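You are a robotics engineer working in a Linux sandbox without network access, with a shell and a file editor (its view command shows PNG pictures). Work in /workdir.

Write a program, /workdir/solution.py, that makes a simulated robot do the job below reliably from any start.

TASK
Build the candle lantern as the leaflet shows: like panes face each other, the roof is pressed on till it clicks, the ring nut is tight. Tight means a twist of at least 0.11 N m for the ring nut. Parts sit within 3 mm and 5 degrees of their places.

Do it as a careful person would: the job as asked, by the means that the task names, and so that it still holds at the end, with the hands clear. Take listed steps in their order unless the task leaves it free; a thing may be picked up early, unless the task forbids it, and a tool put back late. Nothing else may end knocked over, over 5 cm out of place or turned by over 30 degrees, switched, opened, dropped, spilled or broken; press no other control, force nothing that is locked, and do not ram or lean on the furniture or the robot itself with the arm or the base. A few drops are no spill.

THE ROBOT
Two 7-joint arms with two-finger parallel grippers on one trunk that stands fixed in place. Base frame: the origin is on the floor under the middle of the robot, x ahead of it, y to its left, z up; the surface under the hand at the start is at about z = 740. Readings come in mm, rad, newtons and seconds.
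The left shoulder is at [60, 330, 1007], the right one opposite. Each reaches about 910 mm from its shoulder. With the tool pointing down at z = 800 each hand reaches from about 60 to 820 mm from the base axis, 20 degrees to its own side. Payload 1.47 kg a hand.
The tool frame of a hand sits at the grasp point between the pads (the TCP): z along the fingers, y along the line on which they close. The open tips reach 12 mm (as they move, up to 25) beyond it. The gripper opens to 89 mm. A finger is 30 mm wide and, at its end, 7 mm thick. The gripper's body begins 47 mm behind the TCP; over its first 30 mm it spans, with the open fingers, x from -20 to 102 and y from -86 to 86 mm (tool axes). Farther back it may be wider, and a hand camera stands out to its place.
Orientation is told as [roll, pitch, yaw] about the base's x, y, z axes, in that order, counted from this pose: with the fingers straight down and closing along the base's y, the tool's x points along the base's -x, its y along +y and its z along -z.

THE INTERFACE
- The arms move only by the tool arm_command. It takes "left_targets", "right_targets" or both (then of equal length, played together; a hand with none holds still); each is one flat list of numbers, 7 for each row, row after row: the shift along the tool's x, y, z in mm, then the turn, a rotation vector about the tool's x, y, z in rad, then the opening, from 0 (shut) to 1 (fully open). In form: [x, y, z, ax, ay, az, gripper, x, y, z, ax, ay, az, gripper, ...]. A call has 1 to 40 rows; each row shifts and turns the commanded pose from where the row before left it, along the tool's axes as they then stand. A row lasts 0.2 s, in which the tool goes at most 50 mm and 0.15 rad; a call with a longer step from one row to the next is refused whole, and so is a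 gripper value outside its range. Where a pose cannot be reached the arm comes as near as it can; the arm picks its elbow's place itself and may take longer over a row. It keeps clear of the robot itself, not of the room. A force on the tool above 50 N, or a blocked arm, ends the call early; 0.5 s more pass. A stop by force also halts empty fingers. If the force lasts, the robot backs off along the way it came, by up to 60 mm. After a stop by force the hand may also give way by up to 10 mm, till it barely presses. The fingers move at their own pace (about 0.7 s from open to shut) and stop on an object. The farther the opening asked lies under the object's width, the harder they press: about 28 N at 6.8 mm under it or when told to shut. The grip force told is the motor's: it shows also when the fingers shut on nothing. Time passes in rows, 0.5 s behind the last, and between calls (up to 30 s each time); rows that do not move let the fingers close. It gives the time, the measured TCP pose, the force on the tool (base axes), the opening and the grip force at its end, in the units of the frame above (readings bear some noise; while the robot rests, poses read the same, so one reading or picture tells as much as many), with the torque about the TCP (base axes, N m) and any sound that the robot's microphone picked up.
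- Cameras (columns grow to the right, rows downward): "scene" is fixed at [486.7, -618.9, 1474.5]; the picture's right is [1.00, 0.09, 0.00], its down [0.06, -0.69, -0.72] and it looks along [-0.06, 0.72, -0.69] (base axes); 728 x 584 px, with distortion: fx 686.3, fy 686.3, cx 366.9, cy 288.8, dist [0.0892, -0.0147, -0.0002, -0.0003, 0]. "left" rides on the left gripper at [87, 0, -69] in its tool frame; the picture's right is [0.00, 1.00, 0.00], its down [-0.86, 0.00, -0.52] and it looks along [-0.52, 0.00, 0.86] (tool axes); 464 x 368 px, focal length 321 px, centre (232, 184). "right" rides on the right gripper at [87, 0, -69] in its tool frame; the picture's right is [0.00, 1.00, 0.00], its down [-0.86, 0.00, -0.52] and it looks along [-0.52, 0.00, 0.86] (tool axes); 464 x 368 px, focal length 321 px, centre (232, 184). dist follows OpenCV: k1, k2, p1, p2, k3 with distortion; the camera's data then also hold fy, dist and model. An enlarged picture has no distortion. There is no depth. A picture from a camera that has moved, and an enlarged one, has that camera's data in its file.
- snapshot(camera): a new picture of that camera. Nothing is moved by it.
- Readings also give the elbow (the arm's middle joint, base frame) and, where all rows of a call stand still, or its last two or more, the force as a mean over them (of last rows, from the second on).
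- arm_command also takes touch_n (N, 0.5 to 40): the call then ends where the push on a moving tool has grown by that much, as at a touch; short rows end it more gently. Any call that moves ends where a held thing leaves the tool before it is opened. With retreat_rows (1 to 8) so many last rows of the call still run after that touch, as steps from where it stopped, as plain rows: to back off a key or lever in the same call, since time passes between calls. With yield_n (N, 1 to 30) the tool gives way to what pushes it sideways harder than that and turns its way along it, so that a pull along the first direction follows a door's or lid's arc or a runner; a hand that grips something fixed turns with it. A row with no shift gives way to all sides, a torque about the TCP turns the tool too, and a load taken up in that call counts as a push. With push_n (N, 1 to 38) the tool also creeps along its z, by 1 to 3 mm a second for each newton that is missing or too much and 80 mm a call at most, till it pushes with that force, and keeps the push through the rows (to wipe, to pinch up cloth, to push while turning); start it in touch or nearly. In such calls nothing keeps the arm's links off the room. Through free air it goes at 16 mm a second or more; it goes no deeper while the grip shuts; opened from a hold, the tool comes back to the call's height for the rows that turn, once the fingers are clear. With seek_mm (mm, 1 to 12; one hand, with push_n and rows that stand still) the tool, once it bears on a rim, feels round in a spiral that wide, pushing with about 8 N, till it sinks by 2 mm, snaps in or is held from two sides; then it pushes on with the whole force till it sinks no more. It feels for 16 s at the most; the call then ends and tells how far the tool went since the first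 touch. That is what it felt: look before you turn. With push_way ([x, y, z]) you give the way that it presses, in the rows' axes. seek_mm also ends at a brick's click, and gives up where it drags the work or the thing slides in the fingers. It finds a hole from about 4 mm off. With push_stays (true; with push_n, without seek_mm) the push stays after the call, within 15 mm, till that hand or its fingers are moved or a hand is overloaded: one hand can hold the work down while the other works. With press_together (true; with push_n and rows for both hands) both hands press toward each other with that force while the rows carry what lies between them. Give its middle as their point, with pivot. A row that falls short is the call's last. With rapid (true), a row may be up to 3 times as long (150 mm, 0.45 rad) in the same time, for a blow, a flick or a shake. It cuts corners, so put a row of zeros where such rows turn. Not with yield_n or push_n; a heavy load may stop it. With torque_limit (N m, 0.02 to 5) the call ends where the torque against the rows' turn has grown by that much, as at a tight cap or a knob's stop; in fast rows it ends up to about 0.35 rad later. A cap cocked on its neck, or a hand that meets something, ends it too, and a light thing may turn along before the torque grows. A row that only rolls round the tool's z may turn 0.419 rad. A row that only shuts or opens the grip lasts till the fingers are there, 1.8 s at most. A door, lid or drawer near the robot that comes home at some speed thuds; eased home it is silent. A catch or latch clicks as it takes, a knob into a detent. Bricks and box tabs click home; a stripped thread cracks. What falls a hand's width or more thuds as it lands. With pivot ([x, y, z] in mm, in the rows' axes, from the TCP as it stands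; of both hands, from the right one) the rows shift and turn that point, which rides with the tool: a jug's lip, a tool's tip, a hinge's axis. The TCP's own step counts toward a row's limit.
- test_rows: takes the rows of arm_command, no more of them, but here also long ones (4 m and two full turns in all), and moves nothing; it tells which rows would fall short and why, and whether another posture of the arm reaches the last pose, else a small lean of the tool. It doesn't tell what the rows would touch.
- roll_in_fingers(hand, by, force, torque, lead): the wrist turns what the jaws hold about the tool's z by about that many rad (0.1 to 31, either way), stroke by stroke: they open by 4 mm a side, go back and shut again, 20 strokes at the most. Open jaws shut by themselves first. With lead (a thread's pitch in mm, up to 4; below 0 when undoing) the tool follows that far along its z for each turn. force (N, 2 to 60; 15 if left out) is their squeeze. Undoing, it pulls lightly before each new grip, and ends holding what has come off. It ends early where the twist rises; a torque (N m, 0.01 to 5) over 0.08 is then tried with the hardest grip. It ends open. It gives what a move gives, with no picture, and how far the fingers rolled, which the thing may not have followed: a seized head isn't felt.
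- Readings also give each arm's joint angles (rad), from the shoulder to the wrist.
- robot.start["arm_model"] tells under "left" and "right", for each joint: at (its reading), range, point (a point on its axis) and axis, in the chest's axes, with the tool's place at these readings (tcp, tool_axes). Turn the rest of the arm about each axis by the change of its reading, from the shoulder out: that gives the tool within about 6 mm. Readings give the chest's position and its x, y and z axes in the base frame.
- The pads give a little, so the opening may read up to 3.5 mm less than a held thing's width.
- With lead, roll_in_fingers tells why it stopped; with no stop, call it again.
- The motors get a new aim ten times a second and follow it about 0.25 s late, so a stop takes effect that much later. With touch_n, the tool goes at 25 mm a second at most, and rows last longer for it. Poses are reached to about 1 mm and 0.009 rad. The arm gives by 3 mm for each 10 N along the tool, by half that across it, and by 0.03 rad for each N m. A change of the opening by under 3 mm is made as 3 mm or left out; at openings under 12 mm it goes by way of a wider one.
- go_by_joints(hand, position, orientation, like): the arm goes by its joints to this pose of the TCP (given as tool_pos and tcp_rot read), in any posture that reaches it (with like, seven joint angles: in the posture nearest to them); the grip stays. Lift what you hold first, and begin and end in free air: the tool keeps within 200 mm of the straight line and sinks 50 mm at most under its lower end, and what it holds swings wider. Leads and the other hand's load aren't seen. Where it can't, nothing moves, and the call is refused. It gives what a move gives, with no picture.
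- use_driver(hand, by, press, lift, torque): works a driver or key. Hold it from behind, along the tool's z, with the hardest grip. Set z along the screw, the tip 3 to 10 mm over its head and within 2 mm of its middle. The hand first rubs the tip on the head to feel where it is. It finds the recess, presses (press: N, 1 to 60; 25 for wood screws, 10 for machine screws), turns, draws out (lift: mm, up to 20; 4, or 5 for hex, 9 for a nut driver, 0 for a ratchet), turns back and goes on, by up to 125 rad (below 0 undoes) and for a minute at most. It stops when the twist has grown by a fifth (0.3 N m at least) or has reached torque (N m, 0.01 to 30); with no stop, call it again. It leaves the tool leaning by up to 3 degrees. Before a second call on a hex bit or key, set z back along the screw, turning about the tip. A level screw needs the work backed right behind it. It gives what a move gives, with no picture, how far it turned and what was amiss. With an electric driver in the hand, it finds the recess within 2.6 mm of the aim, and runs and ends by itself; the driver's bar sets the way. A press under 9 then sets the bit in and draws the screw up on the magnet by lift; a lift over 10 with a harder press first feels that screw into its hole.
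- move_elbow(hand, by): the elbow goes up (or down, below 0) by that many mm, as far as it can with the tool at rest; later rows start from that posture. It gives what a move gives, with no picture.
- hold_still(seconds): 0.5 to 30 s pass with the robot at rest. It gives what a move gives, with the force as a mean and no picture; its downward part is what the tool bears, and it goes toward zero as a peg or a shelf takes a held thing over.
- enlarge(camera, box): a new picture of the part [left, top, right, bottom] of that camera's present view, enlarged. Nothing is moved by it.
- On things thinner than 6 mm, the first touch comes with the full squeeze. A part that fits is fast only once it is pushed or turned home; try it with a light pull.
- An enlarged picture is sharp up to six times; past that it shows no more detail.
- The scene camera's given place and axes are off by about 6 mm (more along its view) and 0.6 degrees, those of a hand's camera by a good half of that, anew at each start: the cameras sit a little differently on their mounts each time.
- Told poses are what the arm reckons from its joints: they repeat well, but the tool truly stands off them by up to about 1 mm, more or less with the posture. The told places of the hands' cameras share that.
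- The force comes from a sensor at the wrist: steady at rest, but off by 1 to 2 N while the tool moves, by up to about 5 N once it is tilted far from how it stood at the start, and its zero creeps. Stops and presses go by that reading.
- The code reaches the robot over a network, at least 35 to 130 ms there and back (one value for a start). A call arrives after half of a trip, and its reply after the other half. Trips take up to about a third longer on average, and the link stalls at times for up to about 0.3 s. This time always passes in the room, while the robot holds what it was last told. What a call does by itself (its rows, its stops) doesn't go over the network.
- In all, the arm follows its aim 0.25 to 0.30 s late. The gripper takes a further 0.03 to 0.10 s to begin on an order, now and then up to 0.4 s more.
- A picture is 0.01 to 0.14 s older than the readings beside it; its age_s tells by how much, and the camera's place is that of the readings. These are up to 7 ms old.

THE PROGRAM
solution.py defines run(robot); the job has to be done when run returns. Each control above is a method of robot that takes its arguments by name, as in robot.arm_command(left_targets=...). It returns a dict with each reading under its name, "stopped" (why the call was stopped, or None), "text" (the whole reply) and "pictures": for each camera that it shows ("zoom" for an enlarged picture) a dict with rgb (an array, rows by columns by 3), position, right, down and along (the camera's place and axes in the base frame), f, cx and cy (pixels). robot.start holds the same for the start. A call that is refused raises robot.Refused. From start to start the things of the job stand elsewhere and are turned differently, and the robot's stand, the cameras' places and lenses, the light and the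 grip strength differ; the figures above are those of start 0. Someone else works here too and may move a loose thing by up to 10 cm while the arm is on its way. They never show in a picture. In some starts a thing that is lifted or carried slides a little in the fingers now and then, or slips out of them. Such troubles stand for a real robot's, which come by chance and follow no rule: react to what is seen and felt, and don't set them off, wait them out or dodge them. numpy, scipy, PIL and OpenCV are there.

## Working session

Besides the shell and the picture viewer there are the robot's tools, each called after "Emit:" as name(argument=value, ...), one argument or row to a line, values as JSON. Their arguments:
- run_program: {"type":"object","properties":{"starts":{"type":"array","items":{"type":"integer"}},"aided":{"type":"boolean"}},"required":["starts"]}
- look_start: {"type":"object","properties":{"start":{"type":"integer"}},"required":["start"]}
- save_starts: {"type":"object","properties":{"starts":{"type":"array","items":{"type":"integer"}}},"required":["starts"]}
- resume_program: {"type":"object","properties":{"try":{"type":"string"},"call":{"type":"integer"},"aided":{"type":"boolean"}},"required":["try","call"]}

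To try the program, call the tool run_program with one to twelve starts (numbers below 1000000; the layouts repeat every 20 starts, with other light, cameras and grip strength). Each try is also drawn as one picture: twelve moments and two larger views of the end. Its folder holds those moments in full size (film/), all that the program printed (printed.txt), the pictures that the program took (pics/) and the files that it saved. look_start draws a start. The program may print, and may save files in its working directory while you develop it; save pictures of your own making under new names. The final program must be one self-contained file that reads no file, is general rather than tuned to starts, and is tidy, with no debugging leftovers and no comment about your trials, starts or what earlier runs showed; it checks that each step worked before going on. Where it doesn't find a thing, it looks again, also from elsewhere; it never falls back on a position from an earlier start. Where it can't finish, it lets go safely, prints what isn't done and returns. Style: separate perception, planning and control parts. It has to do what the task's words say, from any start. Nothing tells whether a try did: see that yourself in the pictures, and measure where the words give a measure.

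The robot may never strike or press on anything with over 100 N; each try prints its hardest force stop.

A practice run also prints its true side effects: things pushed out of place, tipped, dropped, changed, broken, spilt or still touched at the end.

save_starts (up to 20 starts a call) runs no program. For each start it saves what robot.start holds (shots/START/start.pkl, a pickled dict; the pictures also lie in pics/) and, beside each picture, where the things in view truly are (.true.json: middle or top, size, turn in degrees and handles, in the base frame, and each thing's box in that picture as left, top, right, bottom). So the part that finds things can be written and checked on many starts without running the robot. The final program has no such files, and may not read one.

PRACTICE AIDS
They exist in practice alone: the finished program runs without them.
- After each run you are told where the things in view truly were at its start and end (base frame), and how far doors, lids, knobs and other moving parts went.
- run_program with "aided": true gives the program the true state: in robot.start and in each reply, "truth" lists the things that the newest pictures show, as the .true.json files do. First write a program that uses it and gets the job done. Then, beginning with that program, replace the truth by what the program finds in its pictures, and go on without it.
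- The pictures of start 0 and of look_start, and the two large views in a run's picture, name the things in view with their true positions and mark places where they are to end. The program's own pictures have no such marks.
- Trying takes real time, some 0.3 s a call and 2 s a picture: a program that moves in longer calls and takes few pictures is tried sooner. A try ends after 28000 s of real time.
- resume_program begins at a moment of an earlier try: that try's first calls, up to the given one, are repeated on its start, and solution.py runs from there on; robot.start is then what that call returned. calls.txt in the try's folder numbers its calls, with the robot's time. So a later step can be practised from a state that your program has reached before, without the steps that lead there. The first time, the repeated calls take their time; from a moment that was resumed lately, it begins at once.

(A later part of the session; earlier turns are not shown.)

View /workdir/view/scenes1.png

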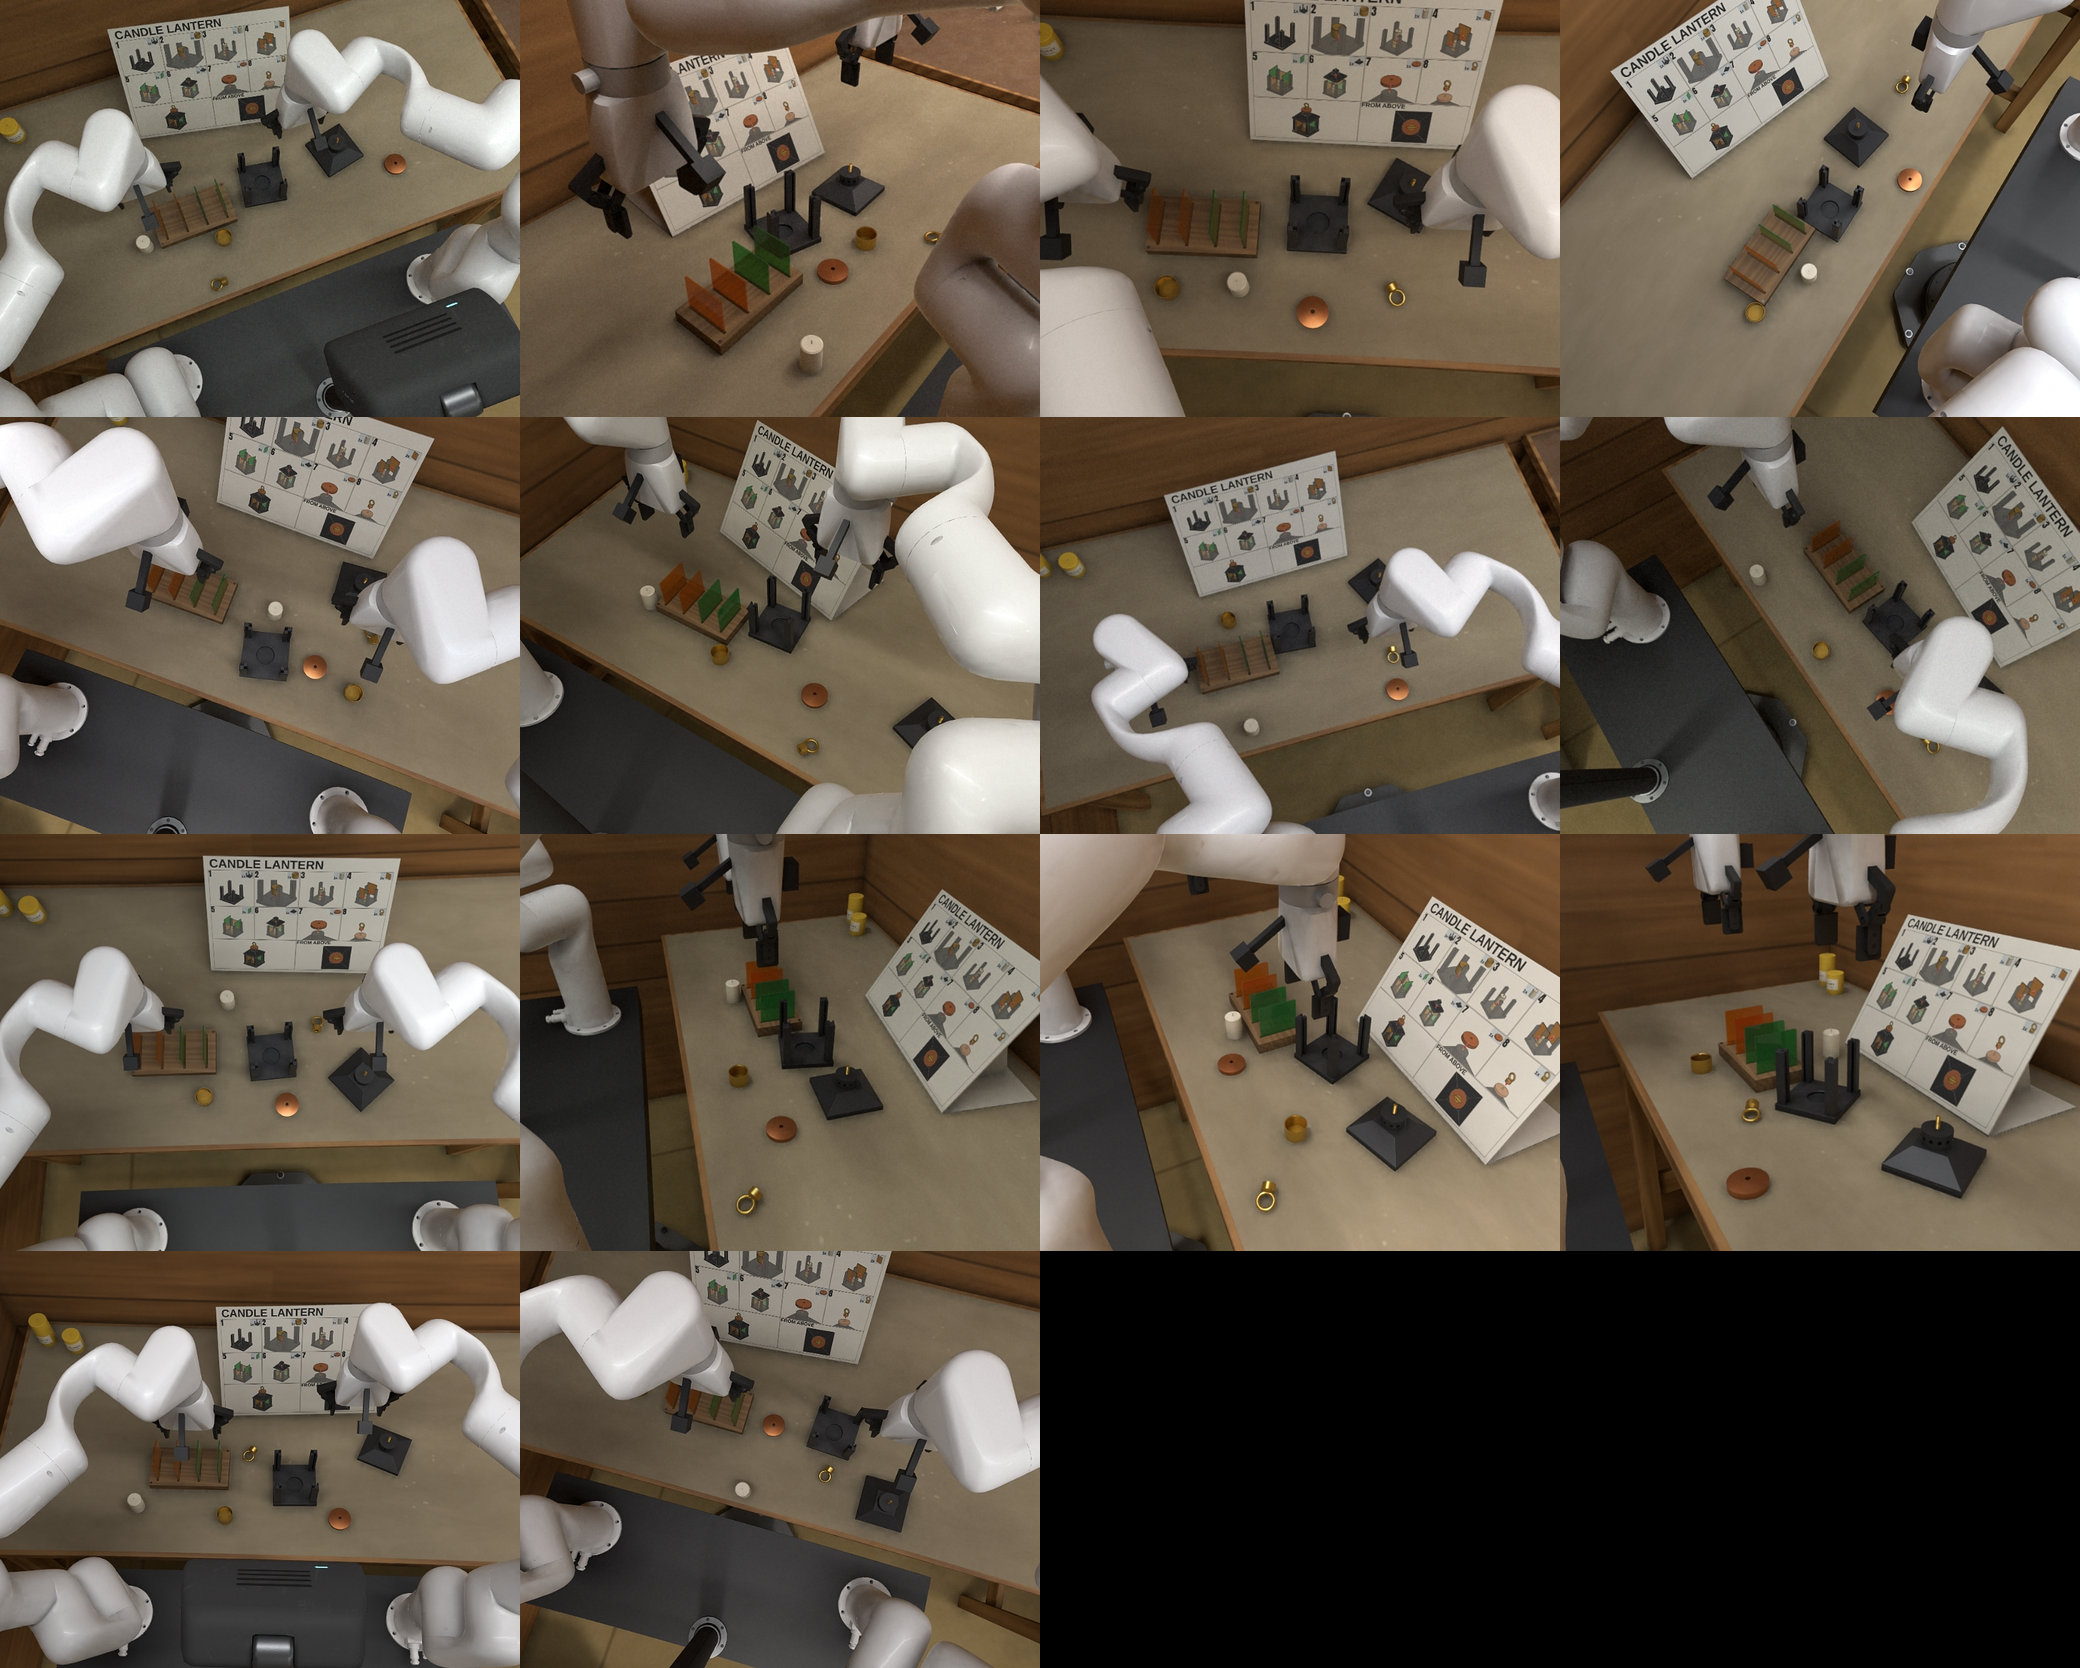

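```bash
mkdir -p /workdir/dev && cd /workdir && cat > dev/base.py <<'EOF'
import numpy as np, cv2, pickle
from scipy.spatial.transform import Rotation as Rot
R0=np.diag([-1.,1.,-1.])
def rpy2R(r): return Rot.from_euler('xyz',r).as_matrix()@R0
def R2rpy(R): return Rot.from_matrix(R@R0).as_euler('xyz')
def Rz(a): return Rot.from_rotvec([0,0,a]).as_matrix()
def Ry(a): return Rot.from_rotvec([0,a,0]).as_matrix()
def Rx(a): return Rot.from_rotvec([a,0,0]).as_matrix()
def down(yaw=0,pitch=0,roll=0): return Rz(yaw)@Ry(pitch)@Rx(roll)@R0
CAM=np.array([87.,0,-69]); ALONG=np.array([-0.517,0,0.856])
class X:
    def __init__(s,robot):
        s.r=robot; s.last=robot.start; s.g={'left':1.,'right':1.}; s.n=0; s.log=[]
    def pose(s,h): return np.array(s.last[h+'_tool_pos']),rpy2R(s.last[h+'_tcp_rot'])
    def rows(s,h,way,step=45,astep=0.14):
        p,R=s.pose(h); out=[]
        for w in way:
            q,Q=np.array(w[0],float),w[1]
            if Q is None: Q=R
            if len(w)>2: s.g[h]=w[2]
            rv=Rot.from_matrix(R.T@Q).as_rotvec()
            n=max(1,int(np.ceil(max(np.linalg.norm(q-p)/step,np.linalg.norm(rv)/astep))))
            for i in range(n):
                out.append([*(R.T@((q-p)/n)),*(rv/n),s.g[h]]); R=R@Rot.from_rotvec(rv/n).as_matrix()
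            p=q
        return out
    def go(s,h,way,step=45,astep=0.14,still=0,**k):
        rows=s.rows(h,way,step,astep)+[[0]*6+[s.g[h]]]*still
        for i in range(0,len(rows),40):
            s.last=s.r.arm_command(**{h+'_targets':[float(v) for r in rows[i:i+40] for v in r]},**k)
            if s.last['stopped']: break
        L=s.last
        print(h,'->',np.round(way[-1][0],1),'got',L[h+'_tool_pos'],L[h+'_tcp_rot'],'F',L[h+'_contact_force'],'T',L[h+'_ft_torque'],'w',L[h+'_grip_width'],L[h+'_finger_force'],'t',L['t'],L['stopped'],{k:v for k,v in L.items() if 'sound' in k})
        return L
    def look(s,h,target,dist,R):
        p=np.array(target,float)-R@(CAM+dist*ALONG)
        return s.go(h,[(p,R)],still=2)
    def keep(s,name,pic,**extra):
        pickle.dump(dict(pic,tool={h:s.pose(h) for h in('left','right')},**extra),open(name+'.pkl','wb'))
        cv2.imwrite(name+'.png',pic['rgb'][:,:,::-1])
    def zoom(s,cam,box,name,**extra):
        r=s.r.enlarge(camera=cam,box=[int(b) for b in box]); s.keep(name,r['pictures']['zoom'],**extra); return r
    def snap(s,cam,name,**extra):
        r=s.r.snapshot(camera=cam); s.keep(name,r['pictures'][cam],**extra); return r
def truth(r):
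    T={}
    t=r['truth']
    if isinstance(t,dict): t=t['things']
    for x in t: T.setdefault(x['name'],[]).append(x)
    return T
EOF
cat > dev/e1.py <<'EOF'
def run(robot):
    x=X(robot)
    print(robot.start['truth'])
    r=x.zoom('scene',[280,25,570,200],'leaf')
    print(r['text'],{k:(v.shape if hasattr(v,'shape') and v.size>5 else v) for k,v in r['pictures']['zoom'].items()})
    for i,(l,t) in enumerate([(285,45),(420,45),(285,95),(420,95)]):
        x.zoom('scene',[l,t,l+140,t+100],f'leaf{i}')
    x.go('left',[((380,420,1050),down())])
    F=np.array([461,28,794.])
    r=x.look('right',F,300,down()); print(r['text'],r.keys(),r['pictures'].keys())
    x.snap('right','f0'); x.zoom('right',[132,94,332,274],'f0z')
    r=x.look('right',F+[0,0,54],200,down(0,np.radians(31)))
    x.snap('right','f1'); x.zoom('right',[112,74,352,294],'f1z')
    for n,P,d in [('roof',(400,-184,775),240),('nut',(542,-88,748),190),('cowl',(343,-5,746),200)]:
        x.go('right',[(x.pose('right')[0]*[1,1,0]+[0,0,950],down())])
        p=np.array(P,float)-down()@(CAM+d*ALONG); print(p)
        x.go('right',[(p*[1,1,0]+[0,0,950],down())])
        x.look('right',P,d,down())
        x.snap('right',n); 
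        w=100 if n=='roof' else 60
        x.zoom('right',[232-w,184-w*.8,232+w,184+w*.8],n+'z')
EOF
cat dev/base.py dev/e1.py > solution.py
```

```text
(no output)
```

Emit:
run_program(
  starts=[14],
  aided=true,
)

```text
start 14: the program ran to its end; ended at 21 s after 27 calls; force stops 0; side effects: none; picture: runs/002_start14/film.png
truly, at the start (base frame, mm): lantern frame middle [461.0, 28.0, 794.0], turned 4.0 degrees; votive cup middle [364.0, 188.0, 754.0], turned 60.0 degrees; votive candle middle [600.0, 131.0, 767.0], turned -82.0 degrees; orange glass pane middle [474.0, 338.0, 792.0], turned 0.0 degrees; green glass pane middle [474.0, 234.0, 792.0], turned 0.0 degrees; orange glass pane middle [474.0, 286.0, 792.0], turned 0.0 degrees; green glass pane middle [474.0, 182.0, 792.0], turned 0.0 degrees; copper cowl middle [343.0, -5.0, 746.0], turned -122.0 degrees; lantern roof middle [400.0, -184.0, 778.0], turned 131.0 degrees; ring nut middle [542.0, -88.0, 748.0], turned 81.0 degrees; leaflet middle [776.0, -41.0, 873.0], turned -93.0 degrees
truly, at the end (base frame, mm): lantern frame middle [461.0, 28.0, 794.0], turned 4.0 degrees; votive cup middle [364.0, 188.0, 754.0], turned 60.0 degrees; votive candle middle [600.0, 131.0, 767.0], turned -82.0 degrees; orange glass pane middle [474.0, 338.0, 792.0], turned 0.0 degrees; green glass pane middle [474.0, 234.0, 792.0], turned 0.0 degrees; orange glass pane middle [474.0, 286.0, 792.0], turned 0.0 degrees; green glass pane middle [474.0, 182.0, 792.0], turned 0.0 degrees; copper cowl middle [343.0, -5.0, 746.0], turned -122.0 degrees; lantern roof middle [400.0, -184.0, 778.0], turned 131.0 degrees; ring nut middle [542.0, -88.0, 748.0], turned 81.0 degrees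; leaflet middle [776.0, -41.0, 873.0], turned -93.0 degrees
 1230.9]
right_tool_pos: [392.4, 28.1, 981.9]
right_tcp_rot: [0.0, 0.0, 0.001]
right_contact_force: [0.1, -0.1, -0.2]
right_mean force: [-0.01, 0.61, -0.11]
right_ft_torque: [0.02, 0.01, 0.0]
right_grip_width: 88.8
right_finger_force: 0.1
right_joint angles: [1.559, 0.073, -0.756, 1.934, 0.056, 1.154, -2.361]
right_elbow: [97.0, -271.0, 1296.0]
right joints allow a turn about the tool's z of: [6.109, -0.698]
chest position: [0.1, 0.1, 1007.0]
chest axes: [[1.0, 0.0, 0.0], [0.0, 1.0, 0.0], [0.0, 0.0, 1.0]] dict_keys(['stopped', 'text', 't', 'left_tool_pos', 'left_tcp_rot', 'left_contact_force', 'left_mean force', 'left_ft_torque', 'left_grip_width', 'left_finger_force', 'left_joint angles', 'left_elbow', 'right_tool_pos', 'right_tcp_rot', 'right_contact_force', 'right_mean force', 'right_ft_torque', 'right_grip_width', 'right_finger_force', 'right_joint angles', 'right_elbow', "right joints allow a turn about the tool's z of", 'chest position', 'chest axes', 'truth', 'pictures']) dict_keys([])
right -> [499.6  28.  944. ] got [499.7, 28.0, 943.6] [-0.002, 0.545, 0.0] F [0.1, 0.2, -0.1] T [-0.02, 0.03, 0.01] w 88.8 0.0 t 6.3 None {}
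right -> [499.7  28.  950. ] got [499.5, 27.5, 949.8] [0.0, -0.004, -0.002] F [-0.6, -0.2, 0.1] T [0.03, -0.11, -0.01] w 88.8 0.1 t 7.8 None {}
[ 362.92 -184.    911.44]
right -> [ 362.9 -184.   950. ] got [363.3, -183.3, 949.3] [0.003, -0.002, 0.0] F [0.0, 0.0, -0.4] T [0.0, 0.0, 0.01] w 88.8 0.1 t 9.8 None {}
right -> [ 362.9 -184.   911.4] got [362.6, -184.6, 912.3] [0.002, 0.0, 0.0] F [0.0, 0.0, -0.1] T [0.0, -0.01, 0.0] w 88.8 0.2 t 10.9 None {}
right -> [ 362.6 -184.6  950. ] got [363.4, -184.5, 950.7] [-0.002, 0.004, -0.002] F [0.5, -0.4, 0.2] T [0.05, 0.06, 0.0] w 88.8 0.0 t 11.8 None {}
[530.77 -88.   841.64]
right -> [530.8 -88.  950. ] got [529.7, -88.6, 949.8] [0.0, -0.003, -0.002] F [0.0, 0.0, -0.1] T [0.01, 0.0, 0.0] w 88.8 0.1 t 14.2 None {}
right -> [530.8 -88.  841.6] got [530.7, -87.0, 840.7] [-0.002, -0.002, 0.007] F [0.0, 0.0, 0.0] T [0.0, -0.01, 0.0] w 88.8 0.1 t 16.5 None {}
right -> [530.7 -87.  950. ] got [530.7, -87.0, 950.6] [-0.004, 0.0, -0.002] F [0.0, -0.2, 0.0] T [0.03, 0.0, 0.0] w 88.8 0.1 t 17.8 None {}
[326.6  -5.  848.2]
right -> [326.6  -5.  950. ] got [326.8, -4.9, 950.9] [0.003, 0.0, -0.002] F [0.3, 0.1, 0.2] T [0.01, 0.04, 0.01] w 88.8 0.1 t 19.3 None {}
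right -> [326.6  -5.  848.2] got [327.2, -4.1, 847.7] [0.003, 0.005, 0.0] F [0.0, -0.1, 0.0] T [0.01, -0.01, 0.0] w 88.8 0.0 t 20.9 None {}
```

```bash
cd /workdir; ls -R runs/002_start14 | head -80; head -c 3500 runs/002_start14/printed.txt | tail -c 1700; cat runs/002_start14/calls.txt | head
```

```text
runs/002_start14:
calls.txt
cowl.pkl
cowl.png
cowlz.pkl
cowlz.png
f0.pkl
f0.png
f0z.pkl
f0z.png
f1.pkl
f1.png
f1z.pkl
f1z.png
film
film.png
leaf.pkl
leaf.png
leaf0.pkl
leaf0.png
leaf1.pkl
leaf1.png
leaf2.pkl
leaf2.png
leaf3.pkl
leaf3.png
nut.pkl
nut.png
nutz.pkl
nutz.png
pics
printed.txt
roof.pkl
roof.png
roofz.pkl
roofz.png
solution.py

runs/002_start14/film:
00_0s.png
01_0s.png
02_6s.png
03_6s.png
04_6s.png
05_12s.png
06_12s.png
07_18s.png
08_18s.png
09_18s.png
10_21s.png
11_21s.png

runs/002_start14/pics:
000_left.json
000_left.png
000_right.json
000_right.png
000_scene.json
000_scene.png
001_zoom.json
001_zoom.png
002_zoom.json
002_zoom.png
003_zoom.json
003_zoom.png
004_zoom.json
004_zoom.png
005_zoom.json
005_zoom.png
008_right.json
008_right.png
009_zoom.json
009_zoom.png
012_right.json
012_right.png
013_zoom.json
013_zoom.png
017_right.json
017_right.png
018_zoom.json
9.9, 'cx': 218.8, 'cy': 731.2, 'age_s': 0.093, 'rgb': (581, 728, 3)}
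left -> [ 380  420 1050] got [380.7, 419.9, 1050.1] [0.0, 0.0, 0.0] F [-0.3, 0.2, 0.0] T [-0.03, -0.04, 0.0] w 88.8 0.1 t 2.5 None {}
right -> [392.9  28.  981.8] got [392.4, 28.1, 981.9] [0.0, 0.0, 0.001] F [0.1, -0.1, -0.2] T [0.02, 0.01, 0.0] w 88.8 0.1 t 4.5 None {}
t: 4.5
left_tool_pos: [380.6, 419.8, 1050.1]
left_tcp_rot: [0.0, 0.0, 0.0]
left_contact_force: [0.2, 0.4, -0.1]
left_mean force: [0.13, 0.38, -0.1]
left_ft_torque: [-0.07, 0.03, 0.0]
left_grip_width: 88.8
left_finger_force: 0.0
left_joint angles: [0.894, -0.836, -0.791, 2.232, -0.555, 1.571, -2.843]
left_elbow: [-32.0, 503.1, 1230.9]
right_tool_pos: [392.4, 28.1, 981.9]
right_tcp_rot: [0.0, 0.0, 0.001]
right_contact_force: [0.1, -0.1, -0.2]
right_mean force: [-0.01, 0.61, -0.11]
right_ft_torque: [0.02, 0.01, 0.0]
right_grip_width: 88.8
right_finger_force: 0.1
right_joint angles: [1.559, 0.073, -0.756, 1.934, 0.056, 1.154, -2.361]
right_elbow: [97.0, -271.0, 1296.0]
right joints allow a turn about the tool's z of: [6.109, -0.698]
chest position: [0.1, 0.1, 1007.0]
chest axes: [[1.0, 0.0, 0.0], [0.0, 1.0, 0.0], [0.0, 0.0, 1.0]] dict_keys(['stopped', 'text', 't', 'left_tool_pos', 'left_tcp_rot', 'left_contact_force', 'left_mean force', 'left_ft_torque', 'left_grip_width', 'left_finger_force', 'left_joint angles', 'left_elbow', 'right_tool_pos', 'right_tcp_rot', 'right_contact_force', 'right_mean force', 'right_ft_torque', 'right_grip_width', 'right_finger_force', 'right_joint angles', 'right_elbow', "right joints allow a turn about the tool's z of", 'chest position', 'chest axes', 'truth', 'pictures']) dict_keys([])
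right -> [499.6  28.  9441 0.1 s enlarge
2 0.1 s enlarge
3 0.2 s enlarge
4 0.3 s enlarge
5 0.3 s enlarge
6 2.5 s arm_command
7 4.5 s arm_command
8 4.5 s snapshot
9 4.5 s enlarge
10 6.3 s arm_command
```

```bash
cd /workdir; cat > dev/mont.py <<'EOF'
import sys
from PIL import Image, ImageDraw
out=sys.argv[1]; cols=int(sys.argv[2]); sc=float(sys.argv[3]); fs=sys.argv[4:]
ims=[Image.open(f).convert('RGB') for f in fs]
ims=[i.resize((int(i.width*sc),int(i.height*sc)),Image.LANCZOS) for i in ims]
w=max(i.width for i in ims); h=max(i.height for i in ims)
W=Image.new('RGB',(w*cols,h*((len(ims)+cols-1)//cols)))
for k,i in enumerate(ims):
    ImageDraw.Draw(i).text((2,2),'/'.join(fs[k].split('/')[-2:]),fill=(0,255,255))
    W.paste(i,(w*(k%cols),h*(k//cols)))
W.save(out)
EOF
cd runs/002_start14; python3 ../../dev/mont.py ../../view/a.png 2 1 leaf0.png leaf1.png leaf2.png leaf3.png;  python3 ../../dev/mont.py ../../view/b.png 3 1.3 f0z.png f1z.png roofz.png nutz.png cowlz.png f1.png
```

```text
(no output)
```

View /workdir/view/a.png

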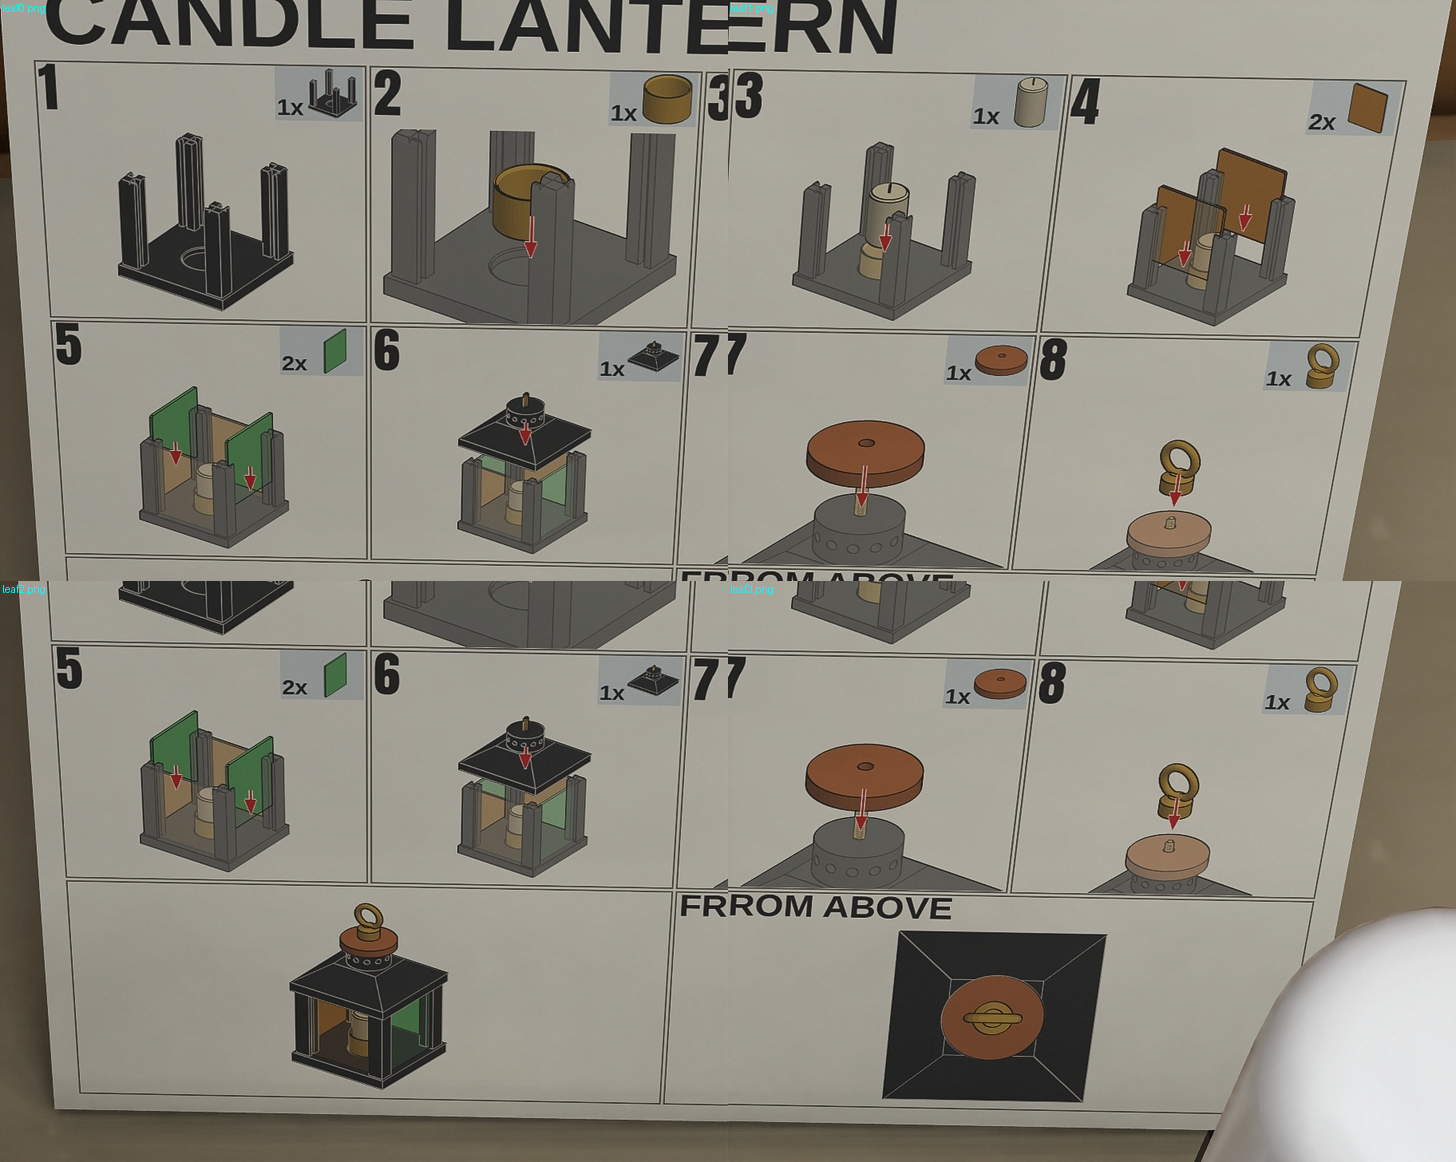

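View /workdir/view/b.png

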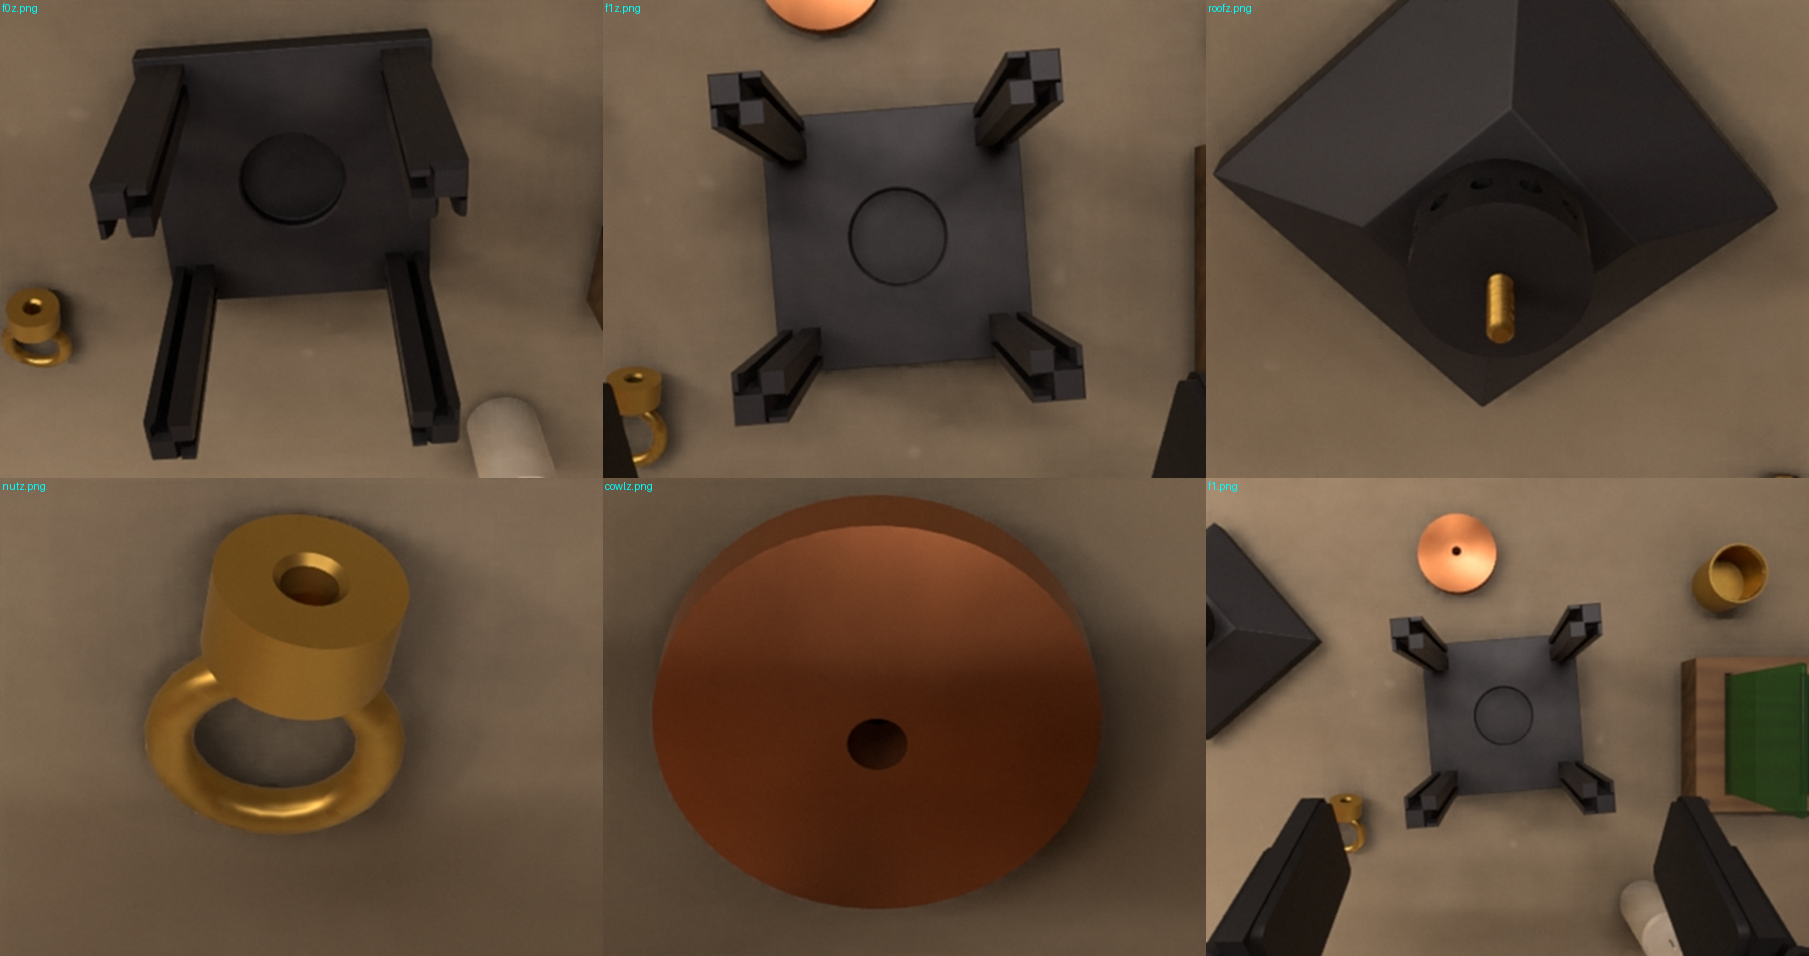

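```bash
cd /workdir && head -c 700 runs/002_start14/printed.txt; echo; cat > dev/e2.py <<'EOF'
def proj(pic,P):
    d=np.array(P,float)-pic['position']; z=d@pic['along']
    return np.array([pic['cx']+pic['f']*(d@pic['right'])/z,pic['cy']+pic['f']*(d@pic['down'])/z])
def zat(x,h,pic,P,w,name):
    u=proj(pic,P); x.zoom(h,[u[0]-w,u[1]-w*.79,u[0]+w,u[1]+w*.79],name)
def run(robot):
    x=X(robot)
    x.go('left',[((380,420,1050),down())])
    F=np.array([461,28,794.]); RF=Rz(np.radians(4))
    h='right'
    # small-move behaviour
    for i in range(3):
        r=robot.arm_command(right_targets=[0,0,0,0,0,0,1]*2); print('zero',r['right_tool_pos'],r['right_tcp_rot'])
    for d in [.3,.3,.3,.3,.3,.3,-.3,-.3,-.3,-.3,1,1,-1,-1,3,-3,10,-10,10,-10]:
        r=robot.arm_command(right_targets=[0,d,0,0,0,0,1]+[0,0,0,0,0,0,1]); print('y',d,r['right_tool_pos'],r['right_tcp_rot'],r['t'])
    x.last=r
    k=0
    for yaw,pitch,d in [(4,31,150),(4,0,190),(-41,-5,190),(-86,-10,190)]:
        R=down(np.radians(yaw),np.radians(pitch))
        x.go(h,[(x.pose(h)[0]*[1,1,0]+[0,0,960],None)])
        p=F+[0,0,54]-R@(CAM+d*ALONG); print('tcp',p)
        x.go(h,[(p*[1,1,0]+[0,0,960],R),(p,R)],still=2)
        pic=x.snap(h,f'v{k}')['pictures'][h]
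        for j,(a,b) in enumerate([(1,1),(1,-1),(-1,1),(-1,-1)]):
            try: zat(x,h,pic,F+RF@[44*a,44*b,50],39,f'v{k}p{j}')
            except Exception as e: print(e)
        try: zat(x,h,pic,F+[0,0,-45],45,f'v{k}c')
        except Exception as e: print(e)
        k+=1
    # gripper seen by the other camera
    x.go(h,[(x.pose(h)[0]*[1,1,0]+[0,0,1000],None),((400,-120,1000),down())])
    x.look('left',(400,-120,1050),330,down(np.radians(-0),0,0) if 0 else Rx(np.radians(-59))@down(np.radians(90+180-360))) if 0 else None
    for g in (1,.75,.5,.25,0):
        x.go(h,[((400,-120,1000),down(),g)],still=5)
        x.snap(h,f'g{g}')
        x.zoom(h,[0,184,232,368],f'g{g}a'); x.zoom(h,[232,184,464,368],f'g{g}b')
EOF
cat dev/base.py dev/e2.py > solution.py
```

```text
[{'name': 'lantern frame', 'centre': [461.0, 28.0, 794.0], 'size': [110.0, 110.0, 108.0], 'yaw': 4.0, 'tilt': 0, 'foot_top_z': [740.0, 848.0]}, {'name': 'votive cup', 'centre': [364.0, 188.0, 754.0], 'size': [40.0, 40.0, 28.0], 'yaw': 60.0, 'tilt': 0, 'foot_top_z': [740.0, 768.0]}, {'name': 'votive candle', 'centre': [600.0, 131.0, 767.0], 'size': [34.0, 34.0, 54.0], 'yaw': -82.0, 'tilt': 0, 'foot_top_z': [740.0, 794.0]}, {'name': 'orange glass pane', 'centre': [474.0, 338.0, 792.0], 'size': [81.0, 3.0, 93.0], 'yaw': 0.0, 'tilt': 0, 'foot_top_z': [746.0, 839.0]}, {'name': 'green glass pane', 'centre': [474.0, 234.0, 792.0], 'size': [81.0, 3.0, 93.0], 'yaw': 0.0, 'tilt': 0, 'foot_top_z': [746
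```

Emit:
run_program(
  starts=[14],
)

```text
start 14: the program ran to its end; ended at 50 s after 77 calls; force stops 0; side effects: none; picture: runs/003_start14/film.png
truly, at the start (base frame, mm): lantern frame middle [461.0, 28.0, 794.0], turned 4.0 degrees; votive cup middle [364.0, 188.0, 754.0], turned 60.0 degrees; votive candle middle [600.0, 131.0, 767.0], turned -82.0 degrees; orange glass pane middle [474.0, 338.0, 792.0], turned 0.0 degrees; green glass pane middle [474.0, 234.0, 792.0], turned 0.0 degrees; orange glass pane middle [474.0, 286.0, 792.0], turned 0.0 degrees; green glass pane middle [474.0, 182.0, 792.0], turned 0.0 degrees; copper cowl middle [343.0, -5.0, 746.0], turned -122.0 degrees; lantern roof middle [400.0, -184.0, 778.0], turned 131.0 degrees; ring nut middle [542.0, -88.0, 748.0], turned 81.0 degrees; leaflet middle [776.0, -41.0, 873.0], turned -93.0 degrees
truly, at the end (base frame, mm): lantern frame middle [461.0, 28.0, 794.0], turned 4.0 degrees; votive cup middle [364.0, 188.0, 754.0], turned 60.0 degrees; votive candle middle [600.0, 131.0, 767.0], turned -82.0 degrees; orange glass pane middle [474.0, 338.0, 792.0], turned 0.0 degrees; green glass pane middle [474.0, 234.0, 792.0], turned 0.0 degrees; orange glass pane middle [474.0, 286.0, 792.0], turned 0.0 degrees; green glass pane middle [474.0, 182.0, 792.0], turned 0.0 degrees; copper cowl middle [343.0, -5.0, 746.0], turned -122.0 degrees; lantern roof middle [400.0, -184.0, 778.0], turned 131.0 degrees; ring nut middle [542.0, -88.0, 748.0], turned 81.0 degrees; leaflet middle [776.0, -41.0, 873.0], turned -93.0 degrees
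.6
y 3 [439.8, -140.6, 1047.2] [0.0, 0.0, 0.001] 18.6
y -3 [439.6, -144.1, 1047.3] [0.0, 0.0, 0.001] 19.5
y 10 [439.1, -134.0, 1047.1] [0.0, 0.0, 0.001] 20.5
y -10 [439.5, -143.7, 1047.1] [0.0, 0.0, 0.001] 21.4
y 10 [439.2, -134.0, 1047.2] [0.0, 0.0, 0.001] 22.4
y -10 [439.0, -143.8, 1047.2] [0.0, 0.0, 0.001] 23.3
right -> [ 439.  -143.8  960. ] got [439.3, -143.7, 960.6] [-0.002, 0.002, 0.001] F [-0.1, 0.3, 0.2] T [-0.01, -0.02, 0.0] w 88.8 0.0 t 24.4 None {}
tcp [499.59923724  30.6991216  894.04862785]
right -> [499.6  30.7 894. ] got [500.4, 30.4, 894.1] [0.0, 0.538, 0.07] F [0.2, 0.1, -0.1] T [-0.01, 0.04, 0.0] w 88.8 0.0 t 26.9 None {}
right -> [500.4  30.4 960. ] got [500.1, 30.0, 959.3] [-0.002, 0.536, 0.068] F [-0.2, 0.4, -0.6] T [-0.04, 0.03, 0.02] w 88.8 0.0 t 28.1 None {}
tcp [449.79735572  27.2166348  941.64      ]
right -> [449.8  27.2 941.6] got [449.6, 27.6, 942.6] [0.005, 0.003, 0.07] F [-0.1, -0.1, 0.0] T [0.02, -0.02, 0.0] w 88.8 0.0 t 30.1 None {}
right -> [449.6  27.6 960. ] got [450.0, 28.3, 960.3] [0.007, 0.002, 0.071] F [-0.4, -0.1, -0.2] T [0.04, -0.06, 0.0] w 88.8 0.0 t 31.1 None {}
tcp [446.39747889  40.69377794 940.30491254]
right -> [446.4  40.7 940.3] got [446.3, 40.0, 939.8] [-0.002, -0.089, -0.714] F [0.0, 0.0, 0.0] T [0.01, -0.01, 0.0] w 88.8 0.1 t 33.5 None {}
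right -> [446.3  40.  960. ] got [445.7, 40.1, 959.3] [0.0, -0.087, -0.714] F [-0.2, 0.3, 0.1] T [-0.03, -0.03, 0.0] w 88.8 0.0 t 34.5 None {}
tcp [459.09426664  55.25325675 938.26732896]
right -> [459.1  55.3 938.3] got [459.6, 55.3, 938.7] [0.002, -0.178, -1.507] F [-0.1, 0.1, 0.1] T [-0.01, -0.02, 0.0] w 88.8 0.0 t 36.9 None {}
right -> [ 400 -120 1000] got [400.5, -119.7, 1000.4] [0.0, 0.002, 0.009] F [0.2, 0.0, -0.2] T [0.01, 0.03, -0.01] w 88.8 0.2 t 40.3 None {}
right -> [ 400 -120 1000] got [400.9, -120.8, 1000.1] [0.0, 0.003, -0.002] F [0.1, -0.1, -0.2] T [0.01, 0.02, 0.0] w 88.8 0.0 t 42.1 None {}
right -> [ 400 -120 1000] got [399.6, -119.7, 1000.2] [-0.002, -0.005, -0.002] F [0.0, 0.0, -0.1] T [0.01, -0.01, -0.01] w 66.8 0.1 t 44.0 None {}
right -> [ 400 -120 1000] got [399.9, -120.0, 999.9] [0.0, 0.003, -0.002] F [0.1, -0.1, 0.0] T [0.02, 0.01, -0.01] w 44.7 0.1 t 45.9 None {}
right -> [ 400 -120 1000] got [399.9, -120.0, 999.9] [0.0, 0.003, -0.002] F [0.0, -0.1, 0.0] T [0.01, -0.01, 0.0] w 22.1 0.0 t 47.8 None {}
right -> [ 400 -120 1000] got [399.8, -120.0, 999.9] [-0.002, -0.005, 0.002] F [0.1, -0.1, -0.1] T [0.03, 0.01, 0.0] w 0.0 22.5 t 49.7 None {}
```

```bash
cd /workdir/runs/003_start14; head -20 printed.txt; python3 ../../dev/mont.py ../../view/a.png 4 1 v0p?.png v1p?.png v2p?.png; python3 ../../dev/mont.py ../../view/b.png 4 1 g1.png g0.5.png g0.25.png g0.png v0c.png v1c.png g0.5a.png g0a.png
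```

```text
left -> [ 380  420 1050] got [379.7, 420.4, 1050.0] [-0.002, -0.003, 0.0] F [-0.2, 0.4, 0.4] T [-0.05, -0.03, 0.0] w 88.8 0.0 t 1.4 None {}
zero [439.8, -144.7, 1047.3] [0.0, 0.0, 0.001]
zero [439.8, -144.6, 1047.3] [0.0, 0.0, 0.001]
zero [439.8, -144.6, 1047.3] [0.0, 0.0, 0.001]
y 0.3 [439.8, -144.6, 1047.3] [0.0, 0.0, 0.001] 5.2
y 0.3 [439.8, -144.6, 1047.3] [0.0, 0.0, 0.001] 6.2
y 0.3 [439.8, -143.2, 1047.4] [0.0, 0.0, 0.001] 7.1
y 0.3 [439.8, -143.3, 1047.4] [0.0, 0.0, 0.001] 8.1
y 0.3 [439.8, -143.3, 1047.4] [0.0, 0.0, 0.001] 9.0
y 0.3 [439.8, -142.3, 1047.1] [0.0, 0.0, 0.001] 10.0
y -0.3 [439.8, -142.4, 1047.1] [0.0, 0.0, 0.001] 10.9
y -0.3 [439.5, -143.7, 1047.3] [0.0, 0.0, 0.001] 11.9
y -0.3 [439.5, -143.6, 1047.3] [0.0, 0.0, 0.001] 12.8
y -0.3 [439.5, -143.6, 1047.3] [0.0, 0.0, 0.001] 13.8
y 1 [439.5, -143.6, 1047.3] [0.0, 0.0, 0.001] 14.7
y 1 [439.8, -142.0, 1047.1] [0.0, 0.0, 0.001] 15.7
y -1 [439.6, -143.2, 1047.1] [0.0, 0.0, 0.001] 16.6
y -1 [439.7, -144.2, 1047.1] [0.0, 0.0, 0.001] 17.6
y 3 [439.8, -140.6, 1047.2] [0.0, 0.0, 0.001] 18.6
y -3 [439.6, -144.1, 1047.3] [0.0, 0.0, 0.001] 19.5
```

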